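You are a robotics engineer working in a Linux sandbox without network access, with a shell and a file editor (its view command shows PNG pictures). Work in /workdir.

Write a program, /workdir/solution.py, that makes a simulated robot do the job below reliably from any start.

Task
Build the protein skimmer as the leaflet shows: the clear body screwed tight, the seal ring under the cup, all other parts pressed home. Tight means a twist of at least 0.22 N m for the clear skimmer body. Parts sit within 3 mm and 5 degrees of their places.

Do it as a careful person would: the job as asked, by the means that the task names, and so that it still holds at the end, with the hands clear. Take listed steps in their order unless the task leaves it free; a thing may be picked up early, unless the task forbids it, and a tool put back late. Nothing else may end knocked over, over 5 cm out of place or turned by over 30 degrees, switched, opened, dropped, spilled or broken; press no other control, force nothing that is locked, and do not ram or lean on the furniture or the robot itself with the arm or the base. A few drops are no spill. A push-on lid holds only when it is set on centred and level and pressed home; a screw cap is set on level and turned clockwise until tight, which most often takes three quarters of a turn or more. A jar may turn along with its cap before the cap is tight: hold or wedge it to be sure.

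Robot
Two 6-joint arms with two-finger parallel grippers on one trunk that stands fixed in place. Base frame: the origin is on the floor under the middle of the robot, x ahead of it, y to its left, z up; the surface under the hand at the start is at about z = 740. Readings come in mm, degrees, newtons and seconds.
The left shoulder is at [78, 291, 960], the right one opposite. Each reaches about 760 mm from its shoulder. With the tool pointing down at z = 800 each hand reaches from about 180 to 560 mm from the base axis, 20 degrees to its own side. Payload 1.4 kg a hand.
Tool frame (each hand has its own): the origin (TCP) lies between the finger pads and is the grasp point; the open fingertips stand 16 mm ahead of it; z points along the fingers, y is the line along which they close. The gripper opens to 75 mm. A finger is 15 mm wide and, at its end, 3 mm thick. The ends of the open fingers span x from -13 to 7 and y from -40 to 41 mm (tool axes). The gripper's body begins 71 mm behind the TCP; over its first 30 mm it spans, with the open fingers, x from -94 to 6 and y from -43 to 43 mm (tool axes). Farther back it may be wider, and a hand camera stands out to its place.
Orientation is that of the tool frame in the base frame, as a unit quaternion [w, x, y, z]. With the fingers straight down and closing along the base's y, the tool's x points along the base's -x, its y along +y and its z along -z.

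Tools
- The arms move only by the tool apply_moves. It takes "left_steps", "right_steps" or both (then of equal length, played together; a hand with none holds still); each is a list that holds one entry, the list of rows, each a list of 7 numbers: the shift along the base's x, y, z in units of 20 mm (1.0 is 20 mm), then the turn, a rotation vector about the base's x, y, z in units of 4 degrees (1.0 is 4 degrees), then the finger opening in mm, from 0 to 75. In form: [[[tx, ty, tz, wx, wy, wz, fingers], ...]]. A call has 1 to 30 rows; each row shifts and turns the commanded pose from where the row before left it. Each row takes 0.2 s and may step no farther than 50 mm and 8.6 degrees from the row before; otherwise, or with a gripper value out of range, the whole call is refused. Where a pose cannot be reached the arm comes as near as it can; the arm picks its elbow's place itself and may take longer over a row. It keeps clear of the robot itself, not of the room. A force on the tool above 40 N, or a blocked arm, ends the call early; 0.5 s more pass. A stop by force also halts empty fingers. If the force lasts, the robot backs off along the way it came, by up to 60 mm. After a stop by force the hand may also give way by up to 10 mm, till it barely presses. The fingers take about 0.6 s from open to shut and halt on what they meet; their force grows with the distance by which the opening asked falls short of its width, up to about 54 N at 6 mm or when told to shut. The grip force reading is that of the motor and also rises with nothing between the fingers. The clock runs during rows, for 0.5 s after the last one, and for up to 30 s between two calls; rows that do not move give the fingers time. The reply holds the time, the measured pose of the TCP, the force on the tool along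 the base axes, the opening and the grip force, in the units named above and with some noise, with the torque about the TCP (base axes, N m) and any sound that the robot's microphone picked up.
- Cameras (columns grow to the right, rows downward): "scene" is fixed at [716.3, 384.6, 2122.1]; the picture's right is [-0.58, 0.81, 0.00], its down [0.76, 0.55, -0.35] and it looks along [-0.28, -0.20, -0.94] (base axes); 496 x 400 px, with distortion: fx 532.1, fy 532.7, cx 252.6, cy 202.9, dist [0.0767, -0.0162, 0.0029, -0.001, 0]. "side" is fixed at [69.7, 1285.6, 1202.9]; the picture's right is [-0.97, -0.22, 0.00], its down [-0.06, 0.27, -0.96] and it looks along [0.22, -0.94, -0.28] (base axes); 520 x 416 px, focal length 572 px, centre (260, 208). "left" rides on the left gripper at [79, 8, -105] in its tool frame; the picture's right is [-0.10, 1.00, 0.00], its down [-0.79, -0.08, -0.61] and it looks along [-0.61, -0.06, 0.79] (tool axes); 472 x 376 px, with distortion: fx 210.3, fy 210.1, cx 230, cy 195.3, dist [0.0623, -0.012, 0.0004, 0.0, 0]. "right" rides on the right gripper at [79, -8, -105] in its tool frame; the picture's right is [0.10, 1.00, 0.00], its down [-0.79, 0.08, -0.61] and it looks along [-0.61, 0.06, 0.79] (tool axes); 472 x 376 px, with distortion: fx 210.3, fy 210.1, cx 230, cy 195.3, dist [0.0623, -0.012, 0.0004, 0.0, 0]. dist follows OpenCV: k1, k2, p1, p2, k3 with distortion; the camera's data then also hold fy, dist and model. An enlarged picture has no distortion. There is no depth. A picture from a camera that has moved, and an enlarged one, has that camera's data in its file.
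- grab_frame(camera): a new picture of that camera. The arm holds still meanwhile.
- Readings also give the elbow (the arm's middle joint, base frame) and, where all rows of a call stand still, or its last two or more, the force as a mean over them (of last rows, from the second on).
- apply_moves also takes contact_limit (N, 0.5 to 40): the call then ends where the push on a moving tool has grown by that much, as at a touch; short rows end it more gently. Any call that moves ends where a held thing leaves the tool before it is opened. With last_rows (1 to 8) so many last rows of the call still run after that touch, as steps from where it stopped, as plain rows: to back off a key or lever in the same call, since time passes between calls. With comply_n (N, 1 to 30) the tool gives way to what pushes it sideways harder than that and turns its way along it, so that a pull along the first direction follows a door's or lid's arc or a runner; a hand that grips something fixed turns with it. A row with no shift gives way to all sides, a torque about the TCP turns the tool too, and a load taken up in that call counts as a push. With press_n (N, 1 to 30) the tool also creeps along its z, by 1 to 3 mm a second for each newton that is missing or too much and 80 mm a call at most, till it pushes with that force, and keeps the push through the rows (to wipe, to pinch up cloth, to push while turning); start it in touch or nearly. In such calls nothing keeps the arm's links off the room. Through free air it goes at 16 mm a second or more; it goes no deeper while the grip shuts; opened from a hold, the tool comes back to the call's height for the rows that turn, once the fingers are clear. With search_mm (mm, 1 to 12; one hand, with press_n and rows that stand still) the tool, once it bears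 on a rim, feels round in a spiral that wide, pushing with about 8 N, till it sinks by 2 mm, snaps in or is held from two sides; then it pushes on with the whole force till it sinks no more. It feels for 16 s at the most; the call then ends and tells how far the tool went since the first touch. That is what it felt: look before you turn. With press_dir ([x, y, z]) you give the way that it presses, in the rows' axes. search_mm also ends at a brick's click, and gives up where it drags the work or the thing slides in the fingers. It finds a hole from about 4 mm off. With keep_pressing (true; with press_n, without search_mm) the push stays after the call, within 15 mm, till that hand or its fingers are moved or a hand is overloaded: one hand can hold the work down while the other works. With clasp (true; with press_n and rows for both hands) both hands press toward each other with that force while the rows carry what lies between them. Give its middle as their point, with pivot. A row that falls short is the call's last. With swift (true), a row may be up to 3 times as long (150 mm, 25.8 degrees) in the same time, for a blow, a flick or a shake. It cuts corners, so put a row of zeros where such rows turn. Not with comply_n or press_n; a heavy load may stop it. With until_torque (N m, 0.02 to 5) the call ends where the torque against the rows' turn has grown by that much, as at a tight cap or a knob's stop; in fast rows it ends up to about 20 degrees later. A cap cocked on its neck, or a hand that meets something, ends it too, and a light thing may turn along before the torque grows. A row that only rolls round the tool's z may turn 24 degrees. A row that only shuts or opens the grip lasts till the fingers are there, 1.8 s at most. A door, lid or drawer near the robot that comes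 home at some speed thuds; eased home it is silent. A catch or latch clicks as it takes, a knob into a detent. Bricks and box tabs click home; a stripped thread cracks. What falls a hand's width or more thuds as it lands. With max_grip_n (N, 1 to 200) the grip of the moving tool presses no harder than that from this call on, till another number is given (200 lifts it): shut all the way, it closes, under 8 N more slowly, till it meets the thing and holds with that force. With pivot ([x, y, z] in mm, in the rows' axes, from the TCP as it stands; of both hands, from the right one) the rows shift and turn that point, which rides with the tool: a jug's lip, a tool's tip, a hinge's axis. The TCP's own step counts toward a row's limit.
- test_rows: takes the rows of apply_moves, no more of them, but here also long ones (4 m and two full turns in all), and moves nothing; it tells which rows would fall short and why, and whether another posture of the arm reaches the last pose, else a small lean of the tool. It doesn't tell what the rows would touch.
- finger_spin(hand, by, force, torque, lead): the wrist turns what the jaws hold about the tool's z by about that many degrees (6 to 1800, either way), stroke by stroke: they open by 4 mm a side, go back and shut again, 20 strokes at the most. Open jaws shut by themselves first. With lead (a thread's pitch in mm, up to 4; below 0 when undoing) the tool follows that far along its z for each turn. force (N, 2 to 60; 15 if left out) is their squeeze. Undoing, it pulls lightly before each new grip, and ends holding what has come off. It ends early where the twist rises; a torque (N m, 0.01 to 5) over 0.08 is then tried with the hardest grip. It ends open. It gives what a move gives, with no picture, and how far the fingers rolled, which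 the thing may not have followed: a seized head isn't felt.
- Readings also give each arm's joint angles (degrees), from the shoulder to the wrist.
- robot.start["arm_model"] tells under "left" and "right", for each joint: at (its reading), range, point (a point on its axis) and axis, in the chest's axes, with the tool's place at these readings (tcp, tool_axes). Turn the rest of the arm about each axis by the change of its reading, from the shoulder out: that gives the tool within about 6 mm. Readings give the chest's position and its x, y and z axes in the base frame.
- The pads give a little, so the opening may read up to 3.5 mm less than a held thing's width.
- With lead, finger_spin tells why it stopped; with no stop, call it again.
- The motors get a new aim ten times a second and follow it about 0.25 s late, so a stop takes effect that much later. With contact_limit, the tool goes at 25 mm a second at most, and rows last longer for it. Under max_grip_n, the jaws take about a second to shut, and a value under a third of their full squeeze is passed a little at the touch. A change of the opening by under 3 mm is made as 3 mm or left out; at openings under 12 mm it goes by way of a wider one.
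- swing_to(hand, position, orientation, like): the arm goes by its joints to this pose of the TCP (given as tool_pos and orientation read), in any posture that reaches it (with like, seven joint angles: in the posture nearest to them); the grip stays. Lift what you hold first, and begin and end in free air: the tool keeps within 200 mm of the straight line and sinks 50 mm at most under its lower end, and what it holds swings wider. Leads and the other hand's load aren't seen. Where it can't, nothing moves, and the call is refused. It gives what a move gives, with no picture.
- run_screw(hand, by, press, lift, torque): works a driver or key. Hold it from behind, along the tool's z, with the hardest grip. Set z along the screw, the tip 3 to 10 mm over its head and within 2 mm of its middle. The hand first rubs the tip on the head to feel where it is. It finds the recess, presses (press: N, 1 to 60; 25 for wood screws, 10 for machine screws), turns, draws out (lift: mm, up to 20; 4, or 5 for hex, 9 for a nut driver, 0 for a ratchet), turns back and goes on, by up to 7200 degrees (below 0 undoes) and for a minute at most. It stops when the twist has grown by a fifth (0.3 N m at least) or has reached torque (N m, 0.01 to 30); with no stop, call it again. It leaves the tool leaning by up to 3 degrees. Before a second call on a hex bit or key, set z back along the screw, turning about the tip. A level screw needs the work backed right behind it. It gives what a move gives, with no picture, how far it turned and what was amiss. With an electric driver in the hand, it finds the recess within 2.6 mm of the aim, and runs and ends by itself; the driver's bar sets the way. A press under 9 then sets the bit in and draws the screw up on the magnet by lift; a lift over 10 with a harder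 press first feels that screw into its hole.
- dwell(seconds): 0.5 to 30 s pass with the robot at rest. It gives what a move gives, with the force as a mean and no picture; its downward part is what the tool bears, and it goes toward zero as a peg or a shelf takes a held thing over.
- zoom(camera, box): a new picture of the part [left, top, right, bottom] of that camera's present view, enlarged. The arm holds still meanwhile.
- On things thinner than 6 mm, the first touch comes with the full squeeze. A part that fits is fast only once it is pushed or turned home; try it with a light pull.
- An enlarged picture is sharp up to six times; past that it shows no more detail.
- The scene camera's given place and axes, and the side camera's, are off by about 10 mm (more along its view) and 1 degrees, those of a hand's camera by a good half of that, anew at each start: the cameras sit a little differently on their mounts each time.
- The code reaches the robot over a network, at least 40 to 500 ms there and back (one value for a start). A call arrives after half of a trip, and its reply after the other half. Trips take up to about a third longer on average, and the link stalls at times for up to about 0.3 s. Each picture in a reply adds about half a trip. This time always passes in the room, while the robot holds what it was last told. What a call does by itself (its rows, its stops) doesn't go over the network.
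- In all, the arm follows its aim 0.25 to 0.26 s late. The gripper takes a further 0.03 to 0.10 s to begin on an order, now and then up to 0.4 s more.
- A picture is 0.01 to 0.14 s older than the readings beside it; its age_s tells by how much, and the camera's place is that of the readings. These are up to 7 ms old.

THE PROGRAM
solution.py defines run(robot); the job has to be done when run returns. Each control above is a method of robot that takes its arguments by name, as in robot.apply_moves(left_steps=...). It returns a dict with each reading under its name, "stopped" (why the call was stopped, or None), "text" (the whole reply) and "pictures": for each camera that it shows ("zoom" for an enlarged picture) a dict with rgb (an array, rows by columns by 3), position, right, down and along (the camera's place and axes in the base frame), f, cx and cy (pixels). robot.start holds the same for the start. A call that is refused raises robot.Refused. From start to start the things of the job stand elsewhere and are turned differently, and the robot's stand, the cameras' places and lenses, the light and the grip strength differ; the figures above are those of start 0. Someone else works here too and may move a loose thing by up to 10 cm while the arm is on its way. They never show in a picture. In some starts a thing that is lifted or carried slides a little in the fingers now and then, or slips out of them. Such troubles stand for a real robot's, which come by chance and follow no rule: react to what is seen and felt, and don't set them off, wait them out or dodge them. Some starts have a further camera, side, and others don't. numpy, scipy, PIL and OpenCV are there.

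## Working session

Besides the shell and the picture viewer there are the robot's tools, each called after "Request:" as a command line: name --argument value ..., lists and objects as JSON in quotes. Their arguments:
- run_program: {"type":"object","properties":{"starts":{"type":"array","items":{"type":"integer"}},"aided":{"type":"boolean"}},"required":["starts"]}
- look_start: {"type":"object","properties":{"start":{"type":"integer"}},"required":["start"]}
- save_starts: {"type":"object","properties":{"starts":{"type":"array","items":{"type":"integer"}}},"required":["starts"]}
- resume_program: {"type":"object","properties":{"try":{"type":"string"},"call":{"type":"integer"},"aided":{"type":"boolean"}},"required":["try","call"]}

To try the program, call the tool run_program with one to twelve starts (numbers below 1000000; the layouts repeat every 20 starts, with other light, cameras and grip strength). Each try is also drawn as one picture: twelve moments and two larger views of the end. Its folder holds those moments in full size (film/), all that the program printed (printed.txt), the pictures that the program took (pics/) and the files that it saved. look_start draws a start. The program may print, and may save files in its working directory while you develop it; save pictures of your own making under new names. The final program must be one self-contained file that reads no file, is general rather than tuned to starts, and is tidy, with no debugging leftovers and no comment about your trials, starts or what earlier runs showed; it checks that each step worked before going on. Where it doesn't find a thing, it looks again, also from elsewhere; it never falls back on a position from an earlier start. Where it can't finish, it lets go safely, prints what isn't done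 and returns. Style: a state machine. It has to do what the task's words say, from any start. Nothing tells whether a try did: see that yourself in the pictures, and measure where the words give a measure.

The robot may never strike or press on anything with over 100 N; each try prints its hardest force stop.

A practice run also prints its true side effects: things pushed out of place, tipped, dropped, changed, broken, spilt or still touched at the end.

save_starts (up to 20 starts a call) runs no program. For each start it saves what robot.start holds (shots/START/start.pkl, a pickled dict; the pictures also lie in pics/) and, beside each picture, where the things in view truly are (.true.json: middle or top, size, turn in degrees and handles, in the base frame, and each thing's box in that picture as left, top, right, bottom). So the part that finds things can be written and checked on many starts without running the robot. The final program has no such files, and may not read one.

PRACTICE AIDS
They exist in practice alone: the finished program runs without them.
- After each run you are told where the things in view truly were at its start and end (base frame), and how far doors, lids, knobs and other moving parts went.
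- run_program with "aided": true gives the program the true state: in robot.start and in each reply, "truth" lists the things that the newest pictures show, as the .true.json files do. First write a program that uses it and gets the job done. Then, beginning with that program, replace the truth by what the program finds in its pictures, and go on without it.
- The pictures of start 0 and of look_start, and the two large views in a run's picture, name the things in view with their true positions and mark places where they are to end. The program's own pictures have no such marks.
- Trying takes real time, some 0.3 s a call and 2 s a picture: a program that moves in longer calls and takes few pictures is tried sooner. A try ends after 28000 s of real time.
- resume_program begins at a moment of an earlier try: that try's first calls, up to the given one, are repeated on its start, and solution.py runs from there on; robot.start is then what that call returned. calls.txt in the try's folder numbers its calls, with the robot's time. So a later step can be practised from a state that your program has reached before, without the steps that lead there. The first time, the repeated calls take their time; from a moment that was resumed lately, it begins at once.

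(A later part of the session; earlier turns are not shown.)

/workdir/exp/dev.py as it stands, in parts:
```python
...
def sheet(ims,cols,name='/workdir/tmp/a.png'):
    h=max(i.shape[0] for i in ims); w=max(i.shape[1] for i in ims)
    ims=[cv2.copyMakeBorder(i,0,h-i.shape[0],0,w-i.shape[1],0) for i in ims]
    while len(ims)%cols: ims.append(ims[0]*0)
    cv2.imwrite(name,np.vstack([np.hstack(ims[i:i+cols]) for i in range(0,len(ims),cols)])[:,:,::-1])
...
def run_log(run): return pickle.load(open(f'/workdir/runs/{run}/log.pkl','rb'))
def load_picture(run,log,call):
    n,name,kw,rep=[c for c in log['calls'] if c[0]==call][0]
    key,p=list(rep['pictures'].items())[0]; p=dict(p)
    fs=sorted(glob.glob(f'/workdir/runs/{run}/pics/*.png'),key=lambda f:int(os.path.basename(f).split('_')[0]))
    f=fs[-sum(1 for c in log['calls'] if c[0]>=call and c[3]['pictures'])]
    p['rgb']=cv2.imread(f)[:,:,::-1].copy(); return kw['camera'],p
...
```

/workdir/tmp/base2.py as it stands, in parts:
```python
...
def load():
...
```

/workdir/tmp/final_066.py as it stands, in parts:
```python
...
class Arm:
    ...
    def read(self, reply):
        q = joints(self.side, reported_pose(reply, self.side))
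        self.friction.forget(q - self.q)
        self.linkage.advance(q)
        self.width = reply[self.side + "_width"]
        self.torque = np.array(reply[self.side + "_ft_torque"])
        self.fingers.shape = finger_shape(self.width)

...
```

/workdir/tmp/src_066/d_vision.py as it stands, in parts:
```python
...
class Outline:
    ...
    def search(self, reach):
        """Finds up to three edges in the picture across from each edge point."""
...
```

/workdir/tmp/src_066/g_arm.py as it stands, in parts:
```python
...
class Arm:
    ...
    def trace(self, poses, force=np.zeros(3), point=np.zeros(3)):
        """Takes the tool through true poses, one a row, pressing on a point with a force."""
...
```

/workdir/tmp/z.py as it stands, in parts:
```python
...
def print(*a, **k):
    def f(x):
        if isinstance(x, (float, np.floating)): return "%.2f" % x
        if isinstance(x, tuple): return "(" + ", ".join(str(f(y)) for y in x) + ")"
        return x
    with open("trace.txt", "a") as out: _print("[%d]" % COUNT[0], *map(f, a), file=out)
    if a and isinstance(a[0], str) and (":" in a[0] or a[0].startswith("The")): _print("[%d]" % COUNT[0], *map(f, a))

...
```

View /workdir/tmp/a.png

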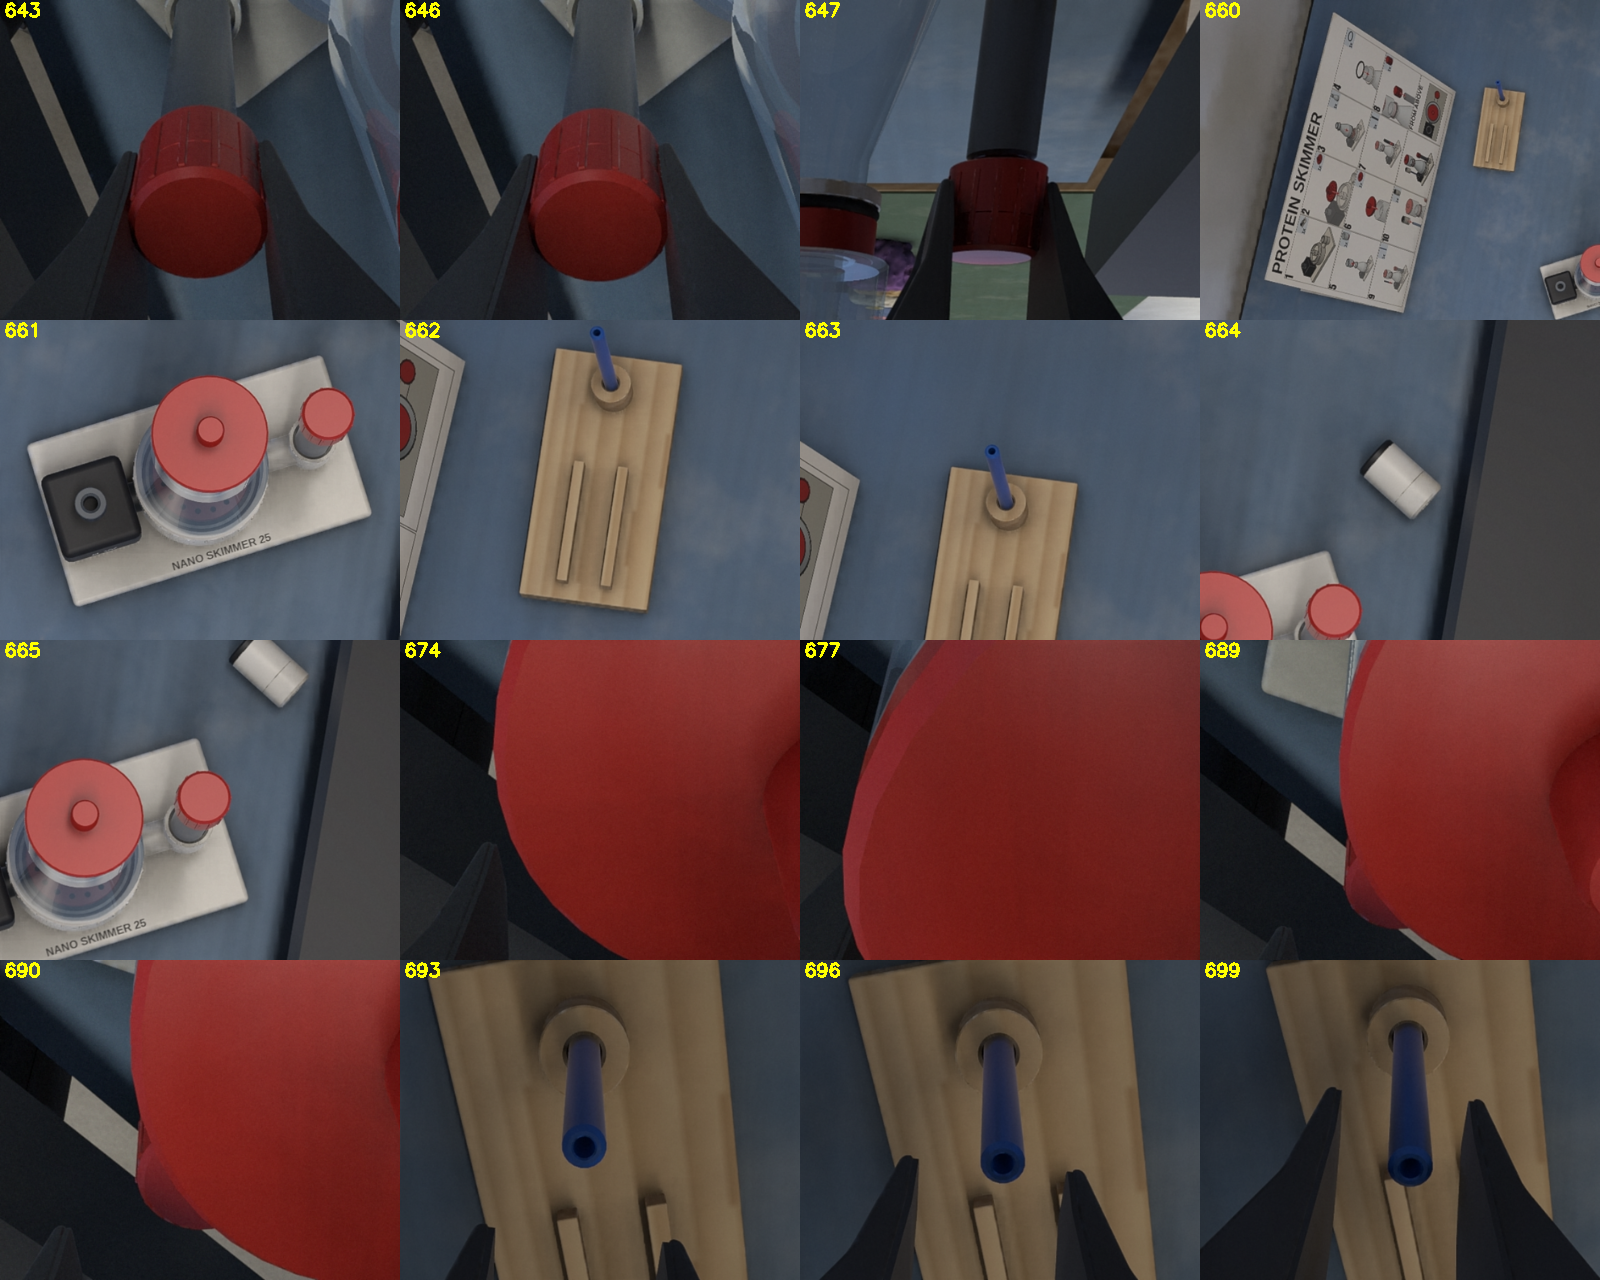

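```bash
cd /workdir && cat runs/025_start14/printed.txt | cut -c1-150 | head -20; cat tmp/snaps.py; cat > solution.py <<'P'
import numpy as np
def run(robot):
    r=robot.start
    print(r['text'])
    side='left' if r['left_tool_pos'][2]<r['right_tool_pos'][2] else 'right'
    def show(r):
        t=robot.grab_frame(camera='scene')['truth']
        print(r[side+'_tool_pos'],r[side+'_ft_force'],r[side+'_width'],r.get('heard'),r['stopped'],[(x['name'],x.get('middle')) for x in t if any(k in x['name'] for k in ('knob','pipe','base'))])
    show(r)
    for k in range(8):
        show(robot.apply_moves(**{side+'_steps':[[[0,0,0.1,0,0,0,0],[0]*7,[0]*7,[0]*7]]}))
P
```

```text
[398] release: the knob does not sit as it should
[424] press: the knob has not snapped in
[449] press: the knob has not snapped in
[476] press: the knob has not snapped in
[503] press: the knob has not snapped in
[533] press: the knob has not snapped in
[567] press: the knob has not snapped in
[570] Not fitted: knob, tube, muffler
wall 486 cpu 59 calls 570
import re,sys,glob,collections
out=collections.defaultdict(list)
for f in sorted(glob.glob('runs/03[67]_start*/trace.txt')):
    part=None;n=0
    for l in open(f):
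        m=re.search(r'== (\w+) (\w*)',l)
        if m: st,part=m.groups(); n=0
        elif ' ~ ' in l:
            n+=1
            if 'snap' in l: out[part].append((st[0] if st!='press' else '')+str([0,5,11,17,24,30,34,-1,-1,-1][min(n-1,9)]))
for k,v in out.items(): print(k,sorted(collections.Counter(v).items()))
```

Request:
resume_program --try "066_start182" --call 633 --aided true

```text
start 182: the program ran to its end; ended at 954 s after 17 calls; force stops 0; side effects: sk gate is still touched; picture: runs/068_start182/film.png
truly, at the start (base frame, mm): skimmer base middle [290.0, 31.0, 773.0], turned -152.0 degrees; black seal ring middle [514.0, -179.0, 761.0], turned -87.0 degrees; red bubble plate middle [342.0, 233.0, 750.0], turned -143.0 degrees; clear skimmer body middle [508.0, 69.0, 773.0], turned -10.0 degrees; collection cup middle [313.0, -276.0, 771.0], turned -97.0 degrees; red cup lid middle [225.0, -289.0, 753.0], turned 105.0 degrees; grey drain pipe middle [272.0, 351.0, 797.0], turned -106.0 degrees; red level knob middle [382.0, 373.0, 754.0], turned -29.0 degrees; blue air tube middle [518.0, -261.0, 800.0], turned -87.0 degrees; white air muffler middle [198.0, -102.0, 753.0], turned -32.0 degrees; skimmer parts holder middle [516.0, -209.0, 754.0], turned -87.0 degrees
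truly, at the end (base frame, mm): skimmer base middle [290.0, 31.0, 773.0], turned -153.0 degrees; black seal ring middle [290.0, 31.0, 893.0], turned 26.0 degrees; red bubble plate middle [290.0, 31.0, 798.0], turned -174.0 degrees; clear skimmer body middle [290.0, 31.0, 842.0], turned 60.0 degrees; collection cup middle [290.0, 31.0, 926.0], turned -69.0 degrees; red cup lid middle [290.0, 31.0, 964.0], turned -149.0 degrees; grey drain pipe middle [230.0, 0.0, 826.0], turned 132.0 degrees; red level knob middle [230.0, 0.0, 886.0], turned -143.0 degrees; blue air tube middle [518.0, -261.0, 800.0], turned -87.0 degrees; white air muffler middle [198.0, -102.0, 753.0], turned -32.0 degrees; skimmer parts holder middle [516.0, -209.0, 754.0], turned -87.0 degrees
time_s: 939.8
left_tool_pos: [231.4, 0.1, 891.5]
left_orientation: [0.043, 0.9, 0.425, -0.088]
left_ft_force: [-0.5, 1.0, 2.8]
left_ft_torque: [-0.01, 0.0, -0.03]
left_width: 26.8
left_grasp_force: 53.8
left_joint angles: [61.9, 18.1, 0.0, 102.8, 54.6, 79.7, -67.0]
left_elbow: [108.0, 210.2, 1210.8]
right_tool_pos: [150.8, -519.4, 1023.5]
right_orientation: [0.194, -0.131, 0.972, 0.017]
right_ft_force: [0.6, 2.0, -1.7]
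right_ft_torque: [-0.03, -0.05, -0.02]
right_width: 74.9
right_grasp_force: 0.1
right_joint angles: [-73.0, -8.2, 0.0, 101.3, 85.1, 67.6, -88.0]
right_elbow: [55.1, -282.9, 1221.1]
left joints allow a turn about the tool's z of: [50.0, -190.0]
chest position: [0.0, -0.1, 960.0]
chest axes: [[1.0, 0.0, 0.0], [0.0, 1.0, 0.0], [0.0, 0.0, 1.0]]
[231.4, 0.1, 891.5] [-0.5, 1.0, 2.8] 26.8 None None [('skimmer base', None), ('grey drain pipe', None), ('red level knob', None)]
[231.6, 0.2, 891.6] [-0.8, 0.3, 1.4] 26.8 None None [('skimmer base', None), ('grey drain pipe', None), ('red level knob', None)]
[231.8, 0.4, 891.6] [-0.8, 1.7, 1.6] 26.8 None None [('skimmer base', None), ('grey drain pipe', None), ('red level knob', None)]
[231.7, 0.4, 891.7] [-1.6, 1.6, -0.4] 26.8 None None [('skimmer base', None), ('grey drain pipe', None), ('red level knob', None)]
[231.6, 0.8, 892.9] [-1.5, 1.7, -0.7] 26.8 None None [('skimmer base', None), ('grey drain pipe', None), ('red level knob', None)]
[231.4, 1.3, 893.6] [-1.0, 0.9, -1.2] 26.8 None None [('skimmer base', None), ('grey drain pipe', None), ('red level knob', None)]
[231.3, 1.3, 895.2] [-1.1, 1.0, -1.2] 26.8 None None [('skimmer base', None), ('grey drain pipe', None), ('red level knob', None)]
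[231.4, 1.4, 896.6] [-0.6, 1.7, -0.7] 26.8 None None [('skimmer base', None), ('grey drain pipe', None), ('red level knob', None)]
[231.4, 1.3, 897.5] [-0.8, 1.4, -0.8] 26.8 None None [('skimmer base', None), ('grey drain pipe', None), ('red level knob', None)]
```

```bash
cd /workdir && cat > solution.py <<'P'
import numpy as np
def run(robot):
    r=robot.start
    print(r['text'][:330])
    for c in ('left','right'): robot.grab_frame(camera=c)
    t=robot.grab_frame(camera='scene')['truth']
    for x in t:
        if any(k in x['name'] for k in ('knob','pipe','base','lid')): print(x)
    robot.zoom(camera='right',box=[130,110,350,290])
    r=robot.dwell(seconds=2); print(r['text'][:330], r.get('heard'))
P
```

```text
(no output)
```

Request:
resume_program --try "066_start182" --call 603 --aided true

```text
start 182: the program ran to its end; ended at 897 s after 5 calls; force stops 0; side effects: sk gate is still touched; picture: runs/069_start182/film.png
truly, at the start (base frame, mm): skimmer base middle [290.0, 31.0, 773.0], turned -152.0 degrees; black seal ring middle [514.0, -179.0, 761.0], turned -87.0 degrees; red bubble plate middle [342.0, 233.0, 750.0], turned -143.0 degrees; clear skimmer body middle [508.0, 69.0, 773.0], turned -10.0 degrees; collection cup middle [313.0, -276.0, 771.0], turned -97.0 degrees; red cup lid middle [225.0, -289.0, 753.0], turned 105.0 degrees; grey drain pipe middle [272.0, 351.0, 797.0], turned -106.0 degrees; red level knob middle [382.0, 373.0, 754.0], turned -29.0 degrees; blue air tube middle [518.0, -261.0, 800.0], turned -87.0 degrees; white air muffler middle [198.0, -102.0, 753.0], turned -32.0 degrees; skimmer parts holder middle [516.0, -209.0, 754.0], turned -87.0 degrees
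truly, at the end (base frame, mm): skimmer base middle [290.0, 31.0, 773.0], turned -153.0 degrees; black seal ring middle [290.0, 31.0, 893.0], turned 26.0 degrees; red bubble plate middle [290.0, 31.0, 798.0], turned -174.0 degrees; clear skimmer body middle [290.0, 31.0, 842.0], turned 60.0 degrees; collection cup middle [290.0, 31.0, 926.0], turned -69.0 degrees; red cup lid middle [290.0, 31.0, 964.0], turned -150.0 degrees; grey drain pipe middle [230.0, 0.0, 826.0], turned 132.0 degrees; red level knob middle [230.0, 0.0, 881.0], turned -143.0 degrees; blue air tube middle [518.0, -261.0, 800.0], turned -87.0 degrees; skimmer parts holder middle [516.0, -209.0, 754.0], turned -87.0 degrees
time_s: 893.9
left_tool_pos: [231.4, 1.7, 889.3]
left_orientation: [-0.002, 0.764, 0.645, -0.011]
left_ft_force: [0.4, -1.5, 2.8]
left_ft_torque: [-0.05, 0.02, -0.03]
left_width: 26.8
left_grasp_force: 54.1
left_joint angles: [63.8, 26.0, 0.0, 93.2, 60.7, 88.8, -35.8]
left_elbow: [120.0, 178.2, 1196.8]
right_tool_pos: [284.0, -2
{'name': 'skimmer base', 'centre': [290.0, 31.0, 773.0], 'size': [184.0, 100.0, 66.0], 'yaw': -153.0, 'tilt': 0, 'foot_top_z': [740.0, 806.0]}
{'name': 'red cup lid', 'centre': [290.0, 31.0, 964.0], 'size': [59.0, 59.0, 26.0], 'yaw': -150.0, 'tilt': 0, 'foot_top_z': [951.0, 977.0]}
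{'name': 'grey drain pipe', 'centre': [230.0, 0.0, 826.0], 'size': [20.0, 20.0, 115.0], 'yaw': 132.0, 'tilt': 180, 'foot_top_z': [768.0, 883.0]}
{'name': 'red level knob', 'centre': [230.0, 0.0, 881.0], 'size': [28.0, 28.0, 27.0], 'yaw': -143.0, 'tilt': 0, 'foot_top_z': [867.0, 894.0]}
time_s: 897.3
left_tool_pos: [231.5, 1.6, 889.2]
left_orientation: [-0.001, 0.764, 0.645, -0.01]
left_ft_force: [0.1, -1.4, 4.6]
left_mean force: [0.18, -1.4, 4.04]
left_ft_torque: [-0.03, 0.0, -0.01]
left_width: 26.8
left_grasp_force: 54.2
left_joint angles: [63.8, 26.0, 0.0, 93.2, 60.7, 88.8, -35.8]
left_elbow: [120.0, 178.2,  None
```

```bash
cd /workdir && cp tmp/final_066.py solution.py && export OMP_NUM_THREADS=1 && python3 - <<'P'
import pickle,glob,re
for f in sorted(glob.glob('runs/*/log.pkl')):
    try: log=pickle.load(open(f,'rb'))
    except Exception as e: continue
    if not isinstance(log,dict) or 'calls' not in log: continue
    first={};last={}
    for c in log['calls']:
        for t in (c[3].get('truth') or []):
            first.setdefault(t['name'],t); last[t['name']]=t
    o=[]
    for n in ('grey drain pipe','blue air tube','black seal ring','red bubble plate','white air muffler'):
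        if n in last and last[n].get('tilt',0)>150 and last[n]['centre'][2]>790: o.append((n[-6:],first[n]['tilt'],last[n]['tilt'],last[n]['centre'][2]))
    o=[x for x in o if 'ring' not in x[0]]
    if o: print(f[5:-8],o,re.findall(r'.*snapped.*',open(f[:-7]+'printed.txt').read())[:2])
    if '025_start14' in f or '065_' in f or '064_' in f: print('  >',f,[(n[-6:],last[n]['tilt']) for n in ('grey drain pipe','blue air tube') if n in last])
P
sed -n 1,60p src/c_shapes.py; python3 tmp/pics.py 066_start182 513 515 518 524 528 532 535 537 538 546 549 551 553 556 559 562
```

```text
  > runs/025_start14/log.pkl [('n pipe', 0), ('r tube', 0)]
064_start174 [('r tube', 90, 180, 840.0)] []
  > runs/064_start174/log.pkl [('n pipe', 0), ('r tube', 180)]
  > runs/065_start156/log.pkl [('n pipe', 0), ('r tube', 0)]
# ------------------------------------------------------------------ the parts
# Each round part has its origin in the middle of the end that goes down, and z along its axis.

PUMP_X, DRAIN_X = -66.1, 68.1
IN_HOLDER = {"ring": (-30, 0, 19), "tube": (52, 0, 10)}

SHAPES = {
    "base": [
        box(WHITE, (-92, -49.8, 0), (92, 49.8, 12.2), 2.2),
        Lathe(WHITE, [(0, 12.2), (39, 12.2), (39, 33.4), (33.5, 33.4), (33.5, 43.8), (32.2, 45.1), (30.2, 45.1),
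                      (30.2, 33.7), (9.8, 33.7), (9.8, 48), (5, 48), (5, 60.8), (3.6, 62.2), (0, 62.2)]),
        Lathe(WHITE, [(0, 12.2), (14, 12.2), (14, 44.1), (11.7, 44.1), (10.4, 42.7), (10.4, 28), (0, 28)],
              pose((DRAIN_X, 0, 0))),
        Lathe(WHITE, [(0, 34), (10, 34), (10, 55), (0, 55)], pose((0, 0, 23)) @ spin(1, 90 * DEG), fitted=False),
        box(BLACK, (-90, -24.9, 12), (-42.2, 24.9, 50.1), 4.4),
        Lathe(GREY, [(0, 50.2), (9, 50.2), (9, 66), (5.45, 66), (4.25, 64.7), (4.25, 51), (0, 51)],
              pose((PUMP_X, 0, 0)))],
    "holder": [
        box(WOOD, (-75, -38, 0), (75, 38, 10)),
        box(WOOD, (-63, 9, 10), (3, 14.5, 19), fitted=False),
        box(WOOD, (-63, -14.5, 10), (3, -9, 19), fitted=False),
        Lathe(WOOD, [(5.3, 10), (11.7, 10), (11.7, 28), (5.3, 28)], pose(IN_HOLDER["tube"] * LEVEL))],
    "leaflet": [
        Block(WHITE, [(x, y, z) for x in (-210, 210) for y, z in ((-96.3, 0), (-96.3, 2), (52, 266), (54, 265))]),
        box(WHITE, (-210, -94, 0), (210, 97.5, 2))],
    "plate": [Lathe(RED, [(5.3, 0), (27, 0), (28, 1.2), (28, 4), (9, 4), (9, 20), (5.3, 20)])],
    "body": [
        Lathe(WHITE, [(34.3, 0), (39, 0), (39, 12.7), (34.3, 12.7)]),
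        Lathe(WHITE, [(19, 112), (24.5, 112), (24.5, 117), (19, 117)]),
        Lathe(CLEAR, [(0, 12.7), (37.3, 12.7), (37.3, 42), (19.1, 100), (18.3, 112), (18.3, 135), (0, 135)])],
    "ring": [Lathe(BLACK, [(22 + 2.1 * math.sin(a), 2 - 2.1 * math.cos(a))
                           for a in np.arange(22.5, 360, 45) * DEG])],
    "cup": [
        Lathe(RED, [(18.6, 0), (24.1, 0), (24.1, 14.5), (18.6, 14.5)]),
        Lathe(MILKY, [(0, 14.5), (29.5, 14.5), (29.5, 61.6), (26.45, 61.6), (26.45, 17.5), (0, 17.5)])],
    "lid": [Lathe(RED, [(0, 0), (25.6, 0), (25.6, 6.6), (29.5, 6.6), (29.5, 9.3), (6.5, 9.3), (6.5, 26), (0, 26)])],
    "pipe": [
        Lathe(GREY, [(7.5, 0), (10, 0), (10, 115), (7.5, 115)]),
        Lathe(BLACK, [(0, 0), (7.5, 0), (7.5, 115), (0, 115)], fitted=False)],
    "knob": [Lathe(RED, [(10.3, 0.6), (14, 0.6), (14, 25.3), (12.5, 26.8), (0, 26.8), (0, 16), (10.3, 16)])],
    "tube": [Lathe(BLUE, [(2, 0), (3.9, 0), (3.9, 100), (2, 100)])],
    "muffler": [
        Lathe(WHITE, [(4.3, 14), (4.3, 1.2), (5.5, 0), (11.5, 0), (13, 1.5), (13, 38.1), (0, 38.1), (0, 14)]),
        Lathe(BLACK, [(0, 38.1), (13, 38.1), (13, 40.6), (11.6, 42), (0, 42)])],
}

# The slants of the axis, in degrees from upright, at which a thing can rest on the table; the usual one first.
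RESTS = {"base": (0,), "holder": (0,), "leaflet": (0,), "plate": (0, 140, 180), "body": (99.7, 0), "ring": (0,),
         "cup": (0, 95, 180), "lid": (0, 144, 180), "pipe": (0, 90), "knob": (0, 90, 180), "tube": (90,),
         "muffler": (90, 0, 180)}
PROPPED = {"body": (50, 75, 120)}  # further slants, at which a thing that has fallen may lean on another
WEIGHTS = {"base": 6.5, "body": 1.7}  # N; the other parts hardly weigh an arm down
ROUND = [name for name, shape in SHAPES.items() if all(isinstance(solid, Lathe) for solid in shape)]


def profile(name):
    return np.vstack([solid.a for solid in SHAPES[name]])


def middle(name):
```

View /workdir/tmp/a.png

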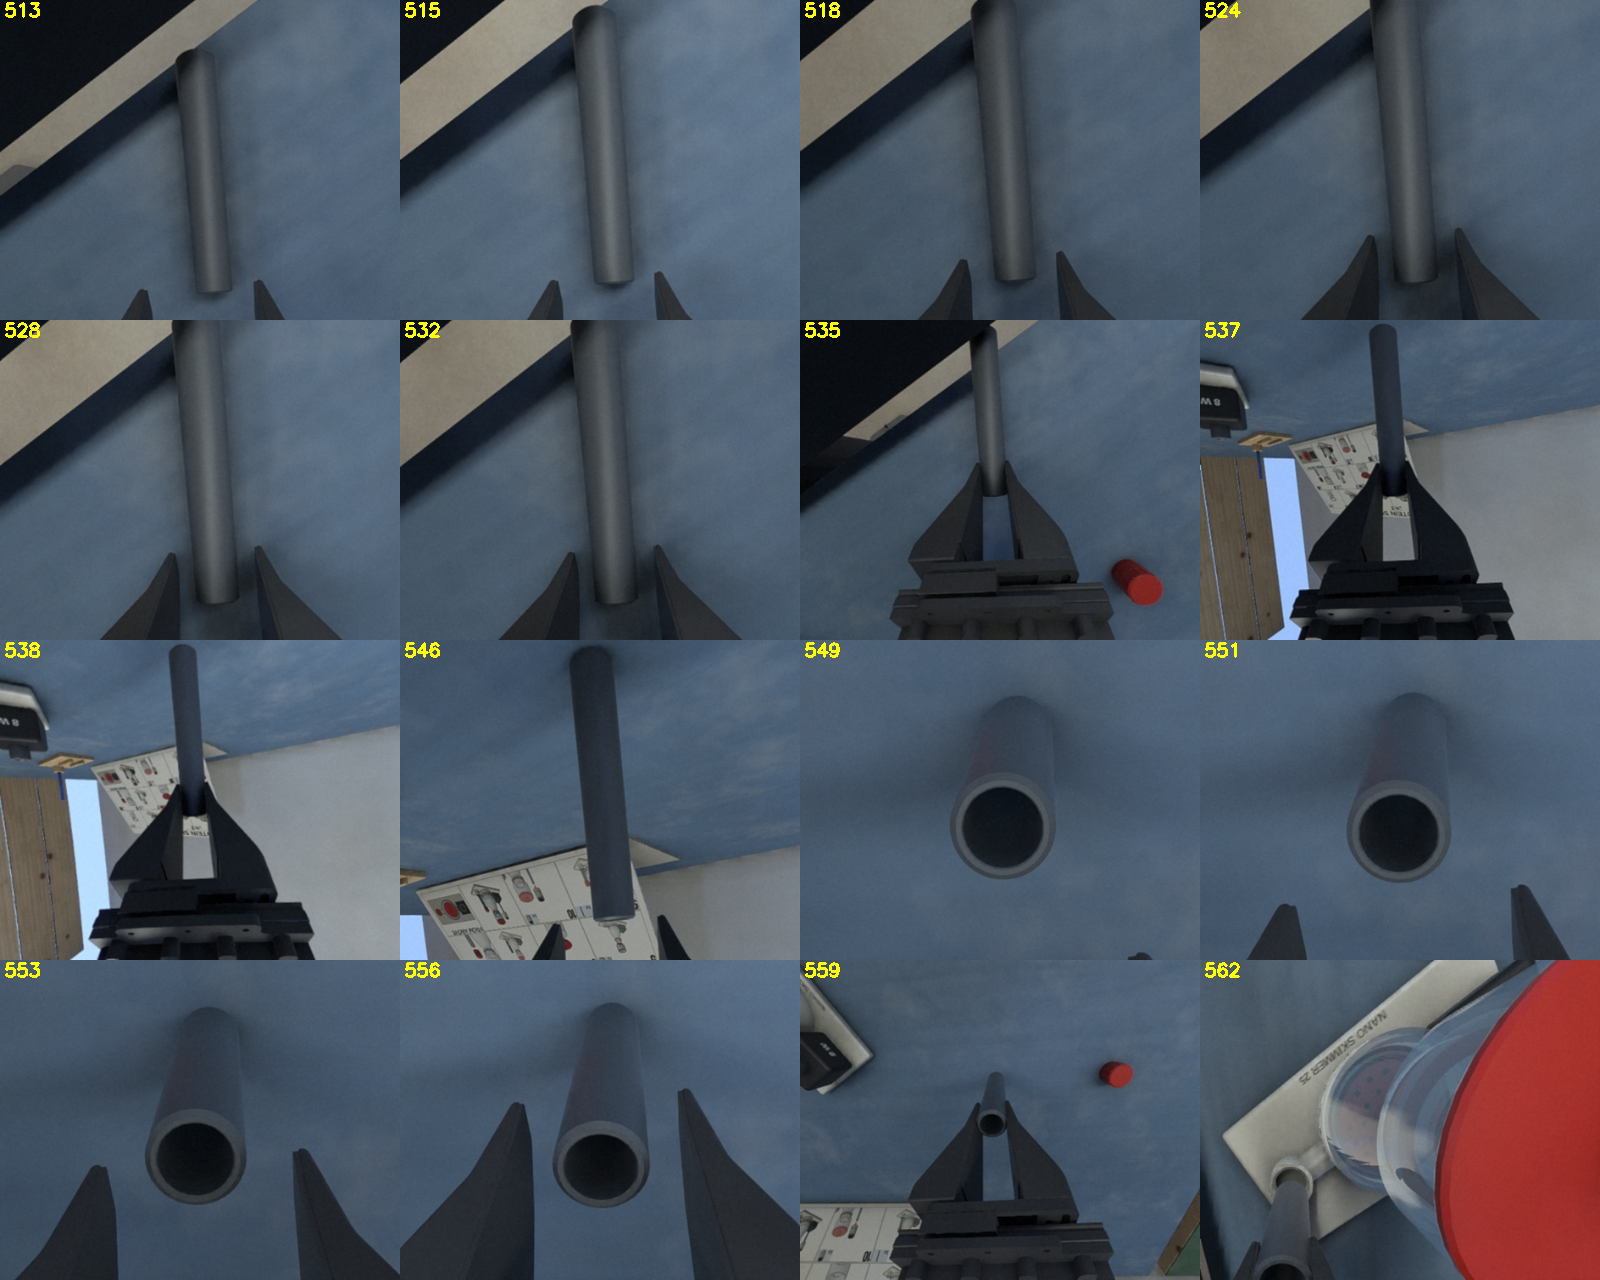

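```bash
cd /workdir && cat > solution.py <<'P'
import numpy as np
def run(robot):
    side='left'
    def show(r,tag):
        t=robot.grab_frame(camera='scene')['truth']
        print(tag,r[side+'_tool_pos'],r[side+'_ft_force'],r[side+'_ft_torque'],r[side+'_width'],r.get('heard'),r['stopped'],[(x['centre'],x['tilt']) for x in t if any(k in x['name'] for k in ('knob','pipe'))])
    for n in (8,16,24,30):
        show(robot.apply_moves(left_steps=[[[0]*7]*15],press_n=n,press_dir=[0,0,-1]),n)
    for ax in (3,4,5):
        rows=[]
        for s in (1,1,1,-1,-1,-1,-1,-1,-1,1,1,1):
            r=[0]*7; r[ax]=0.4*s*(3 if ax==5 else 1); rows.append(r)
        show(robot.apply_moves(left_steps=[rows],press_n=28,press_dir=[0,0,-1]),'rock%d'%ax)
P
```

```text
(no output)
```

Request:
resume_program --try "066_start182" --call 603 --aided true

```text
start 182: the program ran to its end; ended at 919 s after 14 calls; force stops 0; side effects: sk gate is still touched; picture: runs/070_start182/film.png
truly, at the start (base frame, mm): skimmer base middle [290.0, 31.0, 773.0], turned -152.0 degrees; black seal ring middle [514.0, -179.0, 761.0], turned -87.0 degrees; red bubble plate middle [342.0, 233.0, 750.0], turned -143.0 degrees; clear skimmer body middle [508.0, 69.0, 773.0], turned -10.0 degrees; collection cup middle [313.0, -276.0, 771.0], turned -97.0 degrees; red cup lid middle [225.0, -289.0, 753.0], turned 105.0 degrees; grey drain pipe middle [272.0, 351.0, 797.0], turned -106.0 degrees; red level knob middle [382.0, 373.0, 754.0], turned -29.0 degrees; blue air tube middle [518.0, -261.0, 800.0], turned -87.0 degrees; white air muffler middle [198.0, -102.0, 753.0], turned -32.0 degrees; skimmer parts holder middle [516.0, -209.0, 754.0], turned -87.0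 degrees
truly, at the end (base frame, mm): skimmer base middle [290.0, 31.0, 773.0], turned -153.0 degrees; black seal ring middle [290.0, 31.0, 893.0], turned 26.0 degrees; red bubble plate middle [290.0, 31.0, 798.0], turned -174.0 degrees; clear skimmer body middle [290.0, 31.0, 842.0], turned 60.0 degrees; collection cup middle [290.0, 31.0, 926.0], turned -69.0 degrees; red cup lid middle [290.0, 31.0, 964.0], turned -150.0 degrees; grey drain pipe middle [230.0, 0.0, 826.0], turned 132.0 degrees; red level knob middle [230.0, 0.0, 881.0], turned -145.0 degrees; blue air tube middle [518.0, -261.0, 800.0], turned -87.0 degrees; skimmer parts holder middle [516.0, -209.0, 754.0], turned -87.0 degrees
8 [231.4, 1.6, 888.8] [1.4, -2.1, 7.8] [0.02, 0.01, -0.07] 26.8 None None [([230.0, 0.0, 826.0], 180), ([230.0, 0.0, 881.0], 1)]
16 [231.3, 1.5, 888.0] [0.7, -2.0, 16.4] [0.05, 0.16, -0.06] 26.8 None None [([230.0, 0.0, 826.0], 180), ([230.0, 0.0, 881.0], 1)]
24 [231.0, 1.2, 887.3] [-1.5, -1.1, 24.8] [0.09, 0.22, -0.02] 26.8 None None [([230.0, 0.0, 826.0], 180), ([230.0, 0.0, 881.0], 2)]
30 [230.2, 3.0, 884.5] [-2.3, -0.1, 29.3] [0.09, 0.23, -0.06] 26.8 None None [([230.0, 0.0, 826.0], 180), ([230.0, 0.0, 881.0], 2)]
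rock3 [231.1, 1.6, 882.5] [-3.9, 3.4, 27.7] [-0.2, 0.17, -0.1] 26.8 None None [([230.0, 0.0, 826.0], 180), ([230.0, 0.0, 881.0], 2)]
rock4 [230.6, 1.2, 882.0] [-3.7, 3.4, 27.5] [-0.1, 0.1, 0.0] 26.6 None None [([230.0, 0.0, 826.0], 180), ([230.0, 0.0, 881.0], 3)]
rock5 [230.8, 1.5, 881.2] [-3.7, 1.7, 27.2] [0.06, 0.18, -0.14] 26.6 None None [([230.0, 0.0, 826.0], 180), ([230.0, 0.0, 881.0], 2)]
```

```bash
cd /workdir && cp tmp/final_066.py solution.py && cat runs/064_start174/printed.txt | cut -c1-120; grep -n "snap\|== press\|== release" runs/064_start174/trace.txt | cut -c1-200; ls pics start0/pics | head -20; ls tmp/leaf*
```

```text
[498] close_in: the tube is not where it was
wall 767 cpu 18 calls 561
94:[551] == press tube right wall 751 cpu 18 [ 0.44 19.35  0.08]
99:[554]    ~ apply r 3 t917 [ 413.3 -143.4  880.2] F [2.  0.6 9.7] M [ 0.13  0.03 -0.01] w 6.50 56.10  {'heard': 'snap'} 
104:[555] == release tube right wall 761 cpu 18 [0.93 0.74 0.38]
pics:

start0/pics:
000_left.json
000_left.png
000_right.json
000_right.png
000_scene.json
000_scene.png
000_side.json
000_side.png
tmp/leaf.png
tmp/leaf.py
tmp/leaf2.py
```

View /workdir/tmp/leaf.png

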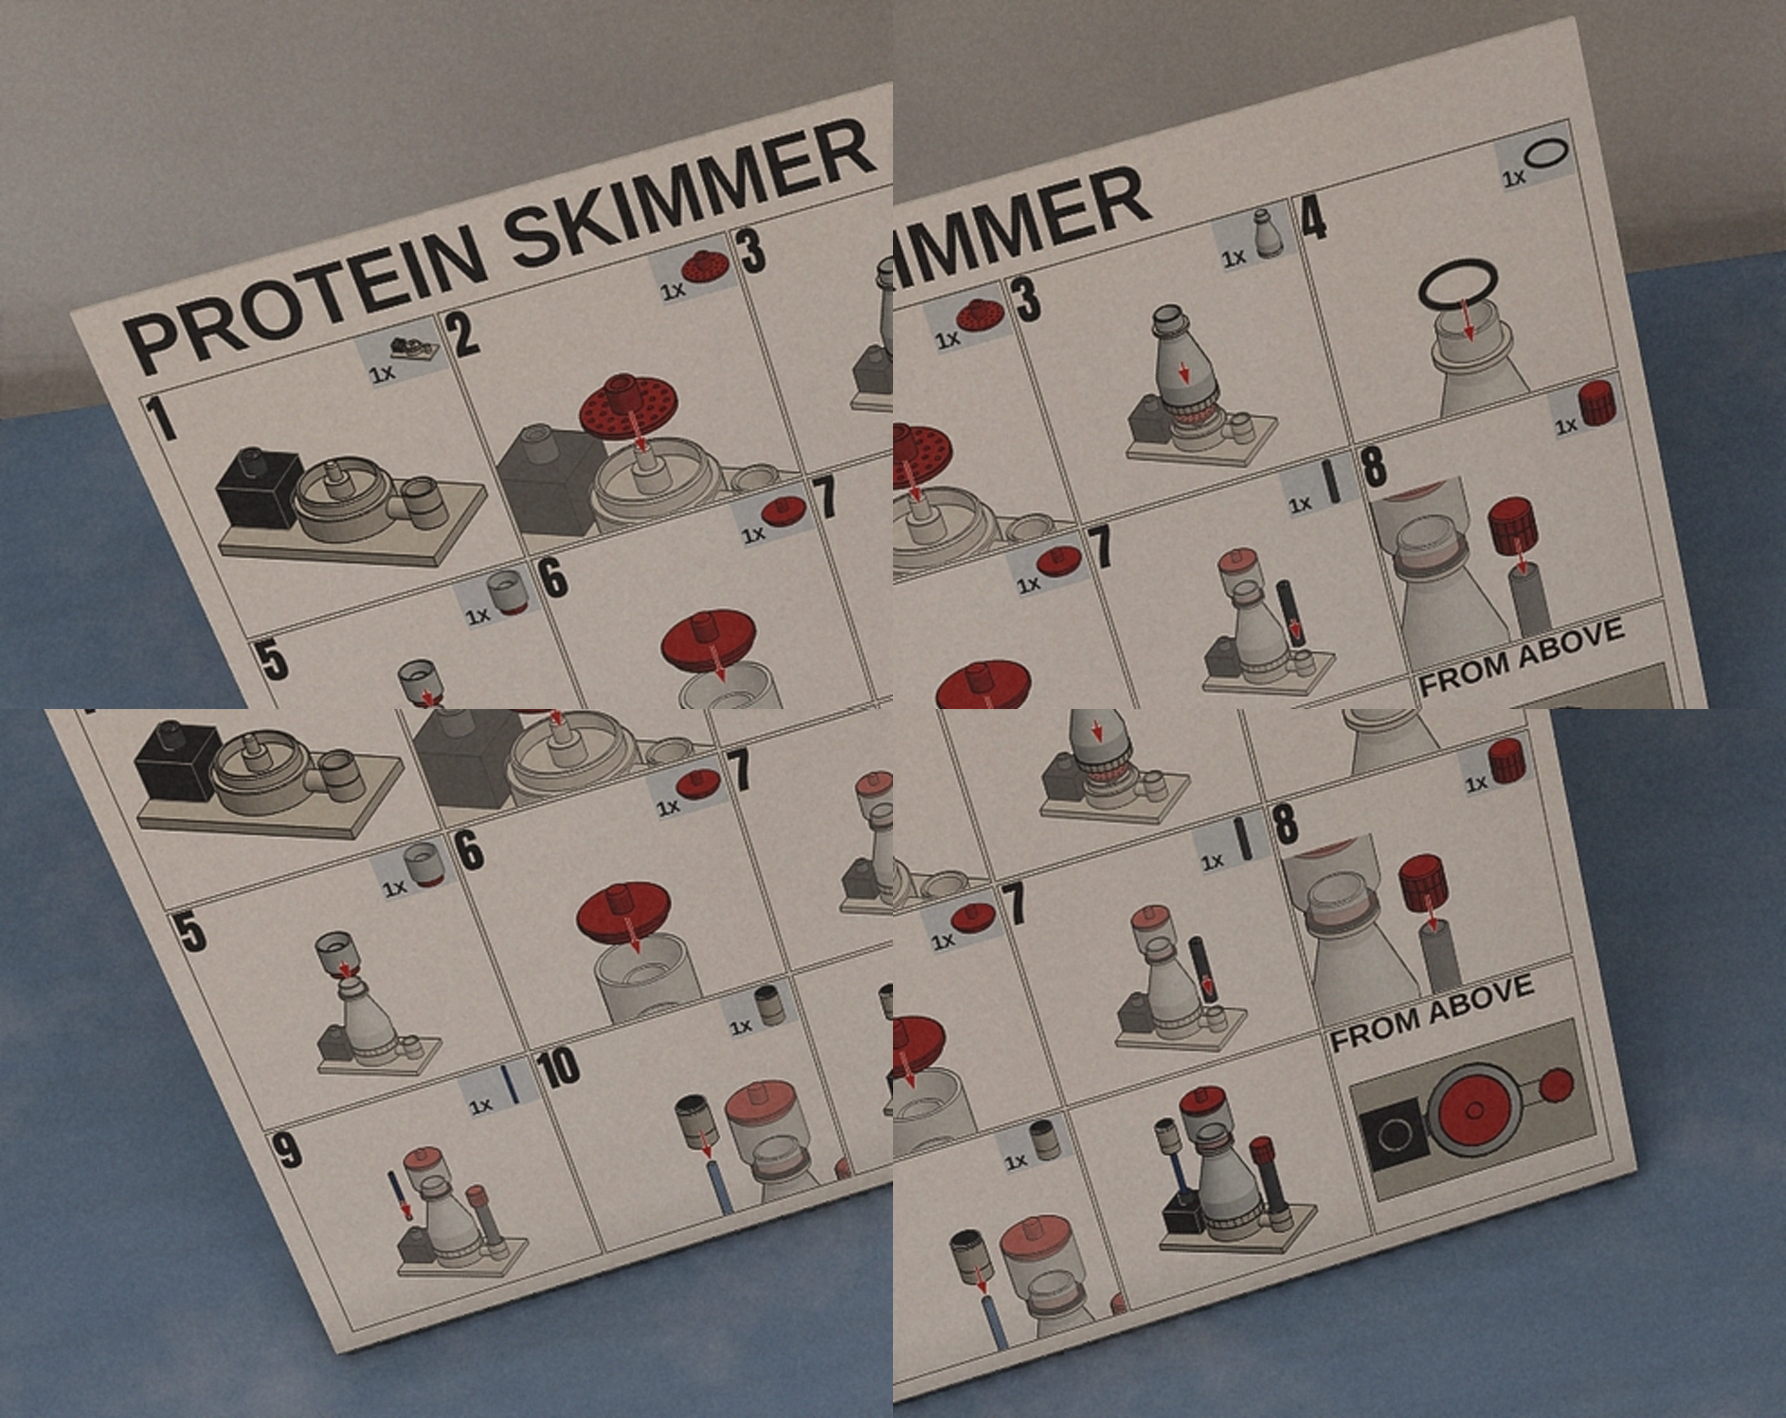

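```bash
cd /workdir && grep -n "^RESUME=\|^STOP_AT=" runs/064_start174/solution.py; grep -n "== reach pipe\|== grasp pipe\|== line_up pipe" runs/067_start182/trace.txt; python3 - <<'P'
exec(open('/workdir/exp/dev.py').read())
import re
run='067_start182'; log=run_log(run)
tr=open(f'runs/{run}/trace.txt').read()
a=int(re.search(r'\[(\d+)\] == reach pipe',tr)[1]); b=int(re.search(r'\[(\d+)\] == grasp pipe',tr)[1])
ims=[load_picture(run,log,c[0])[1]['rgb'] for c in log['calls'] if a<c[0]<=b and c[1]=='zoom'][-3:]
ims+=[cv2.imread(f'runs/066_start182/pics/{k}_zoom.png')[...,::-1] for k in (551,553,556)]
sheet([np.clip(i*1.8,0,255).astype(np.uint8) for i in ims],3)
P
```

```text
2627:RESUME=[("061_start156",460,"recover"),("061_start158",583,"recover"),("061_start174",485,"choose"),("061_start161",110,"recover")]
604:[389] == reach pipe left wall 560 cpu 64 [355.61 -27.71   0.07]
618:[400] == grasp pipe left wall 570 cpu 65 [355.58 -27.73   0.05]
623:[403] == line_up pipe left wall 573 cpu 65 [352.91  10.33   0.95]
```

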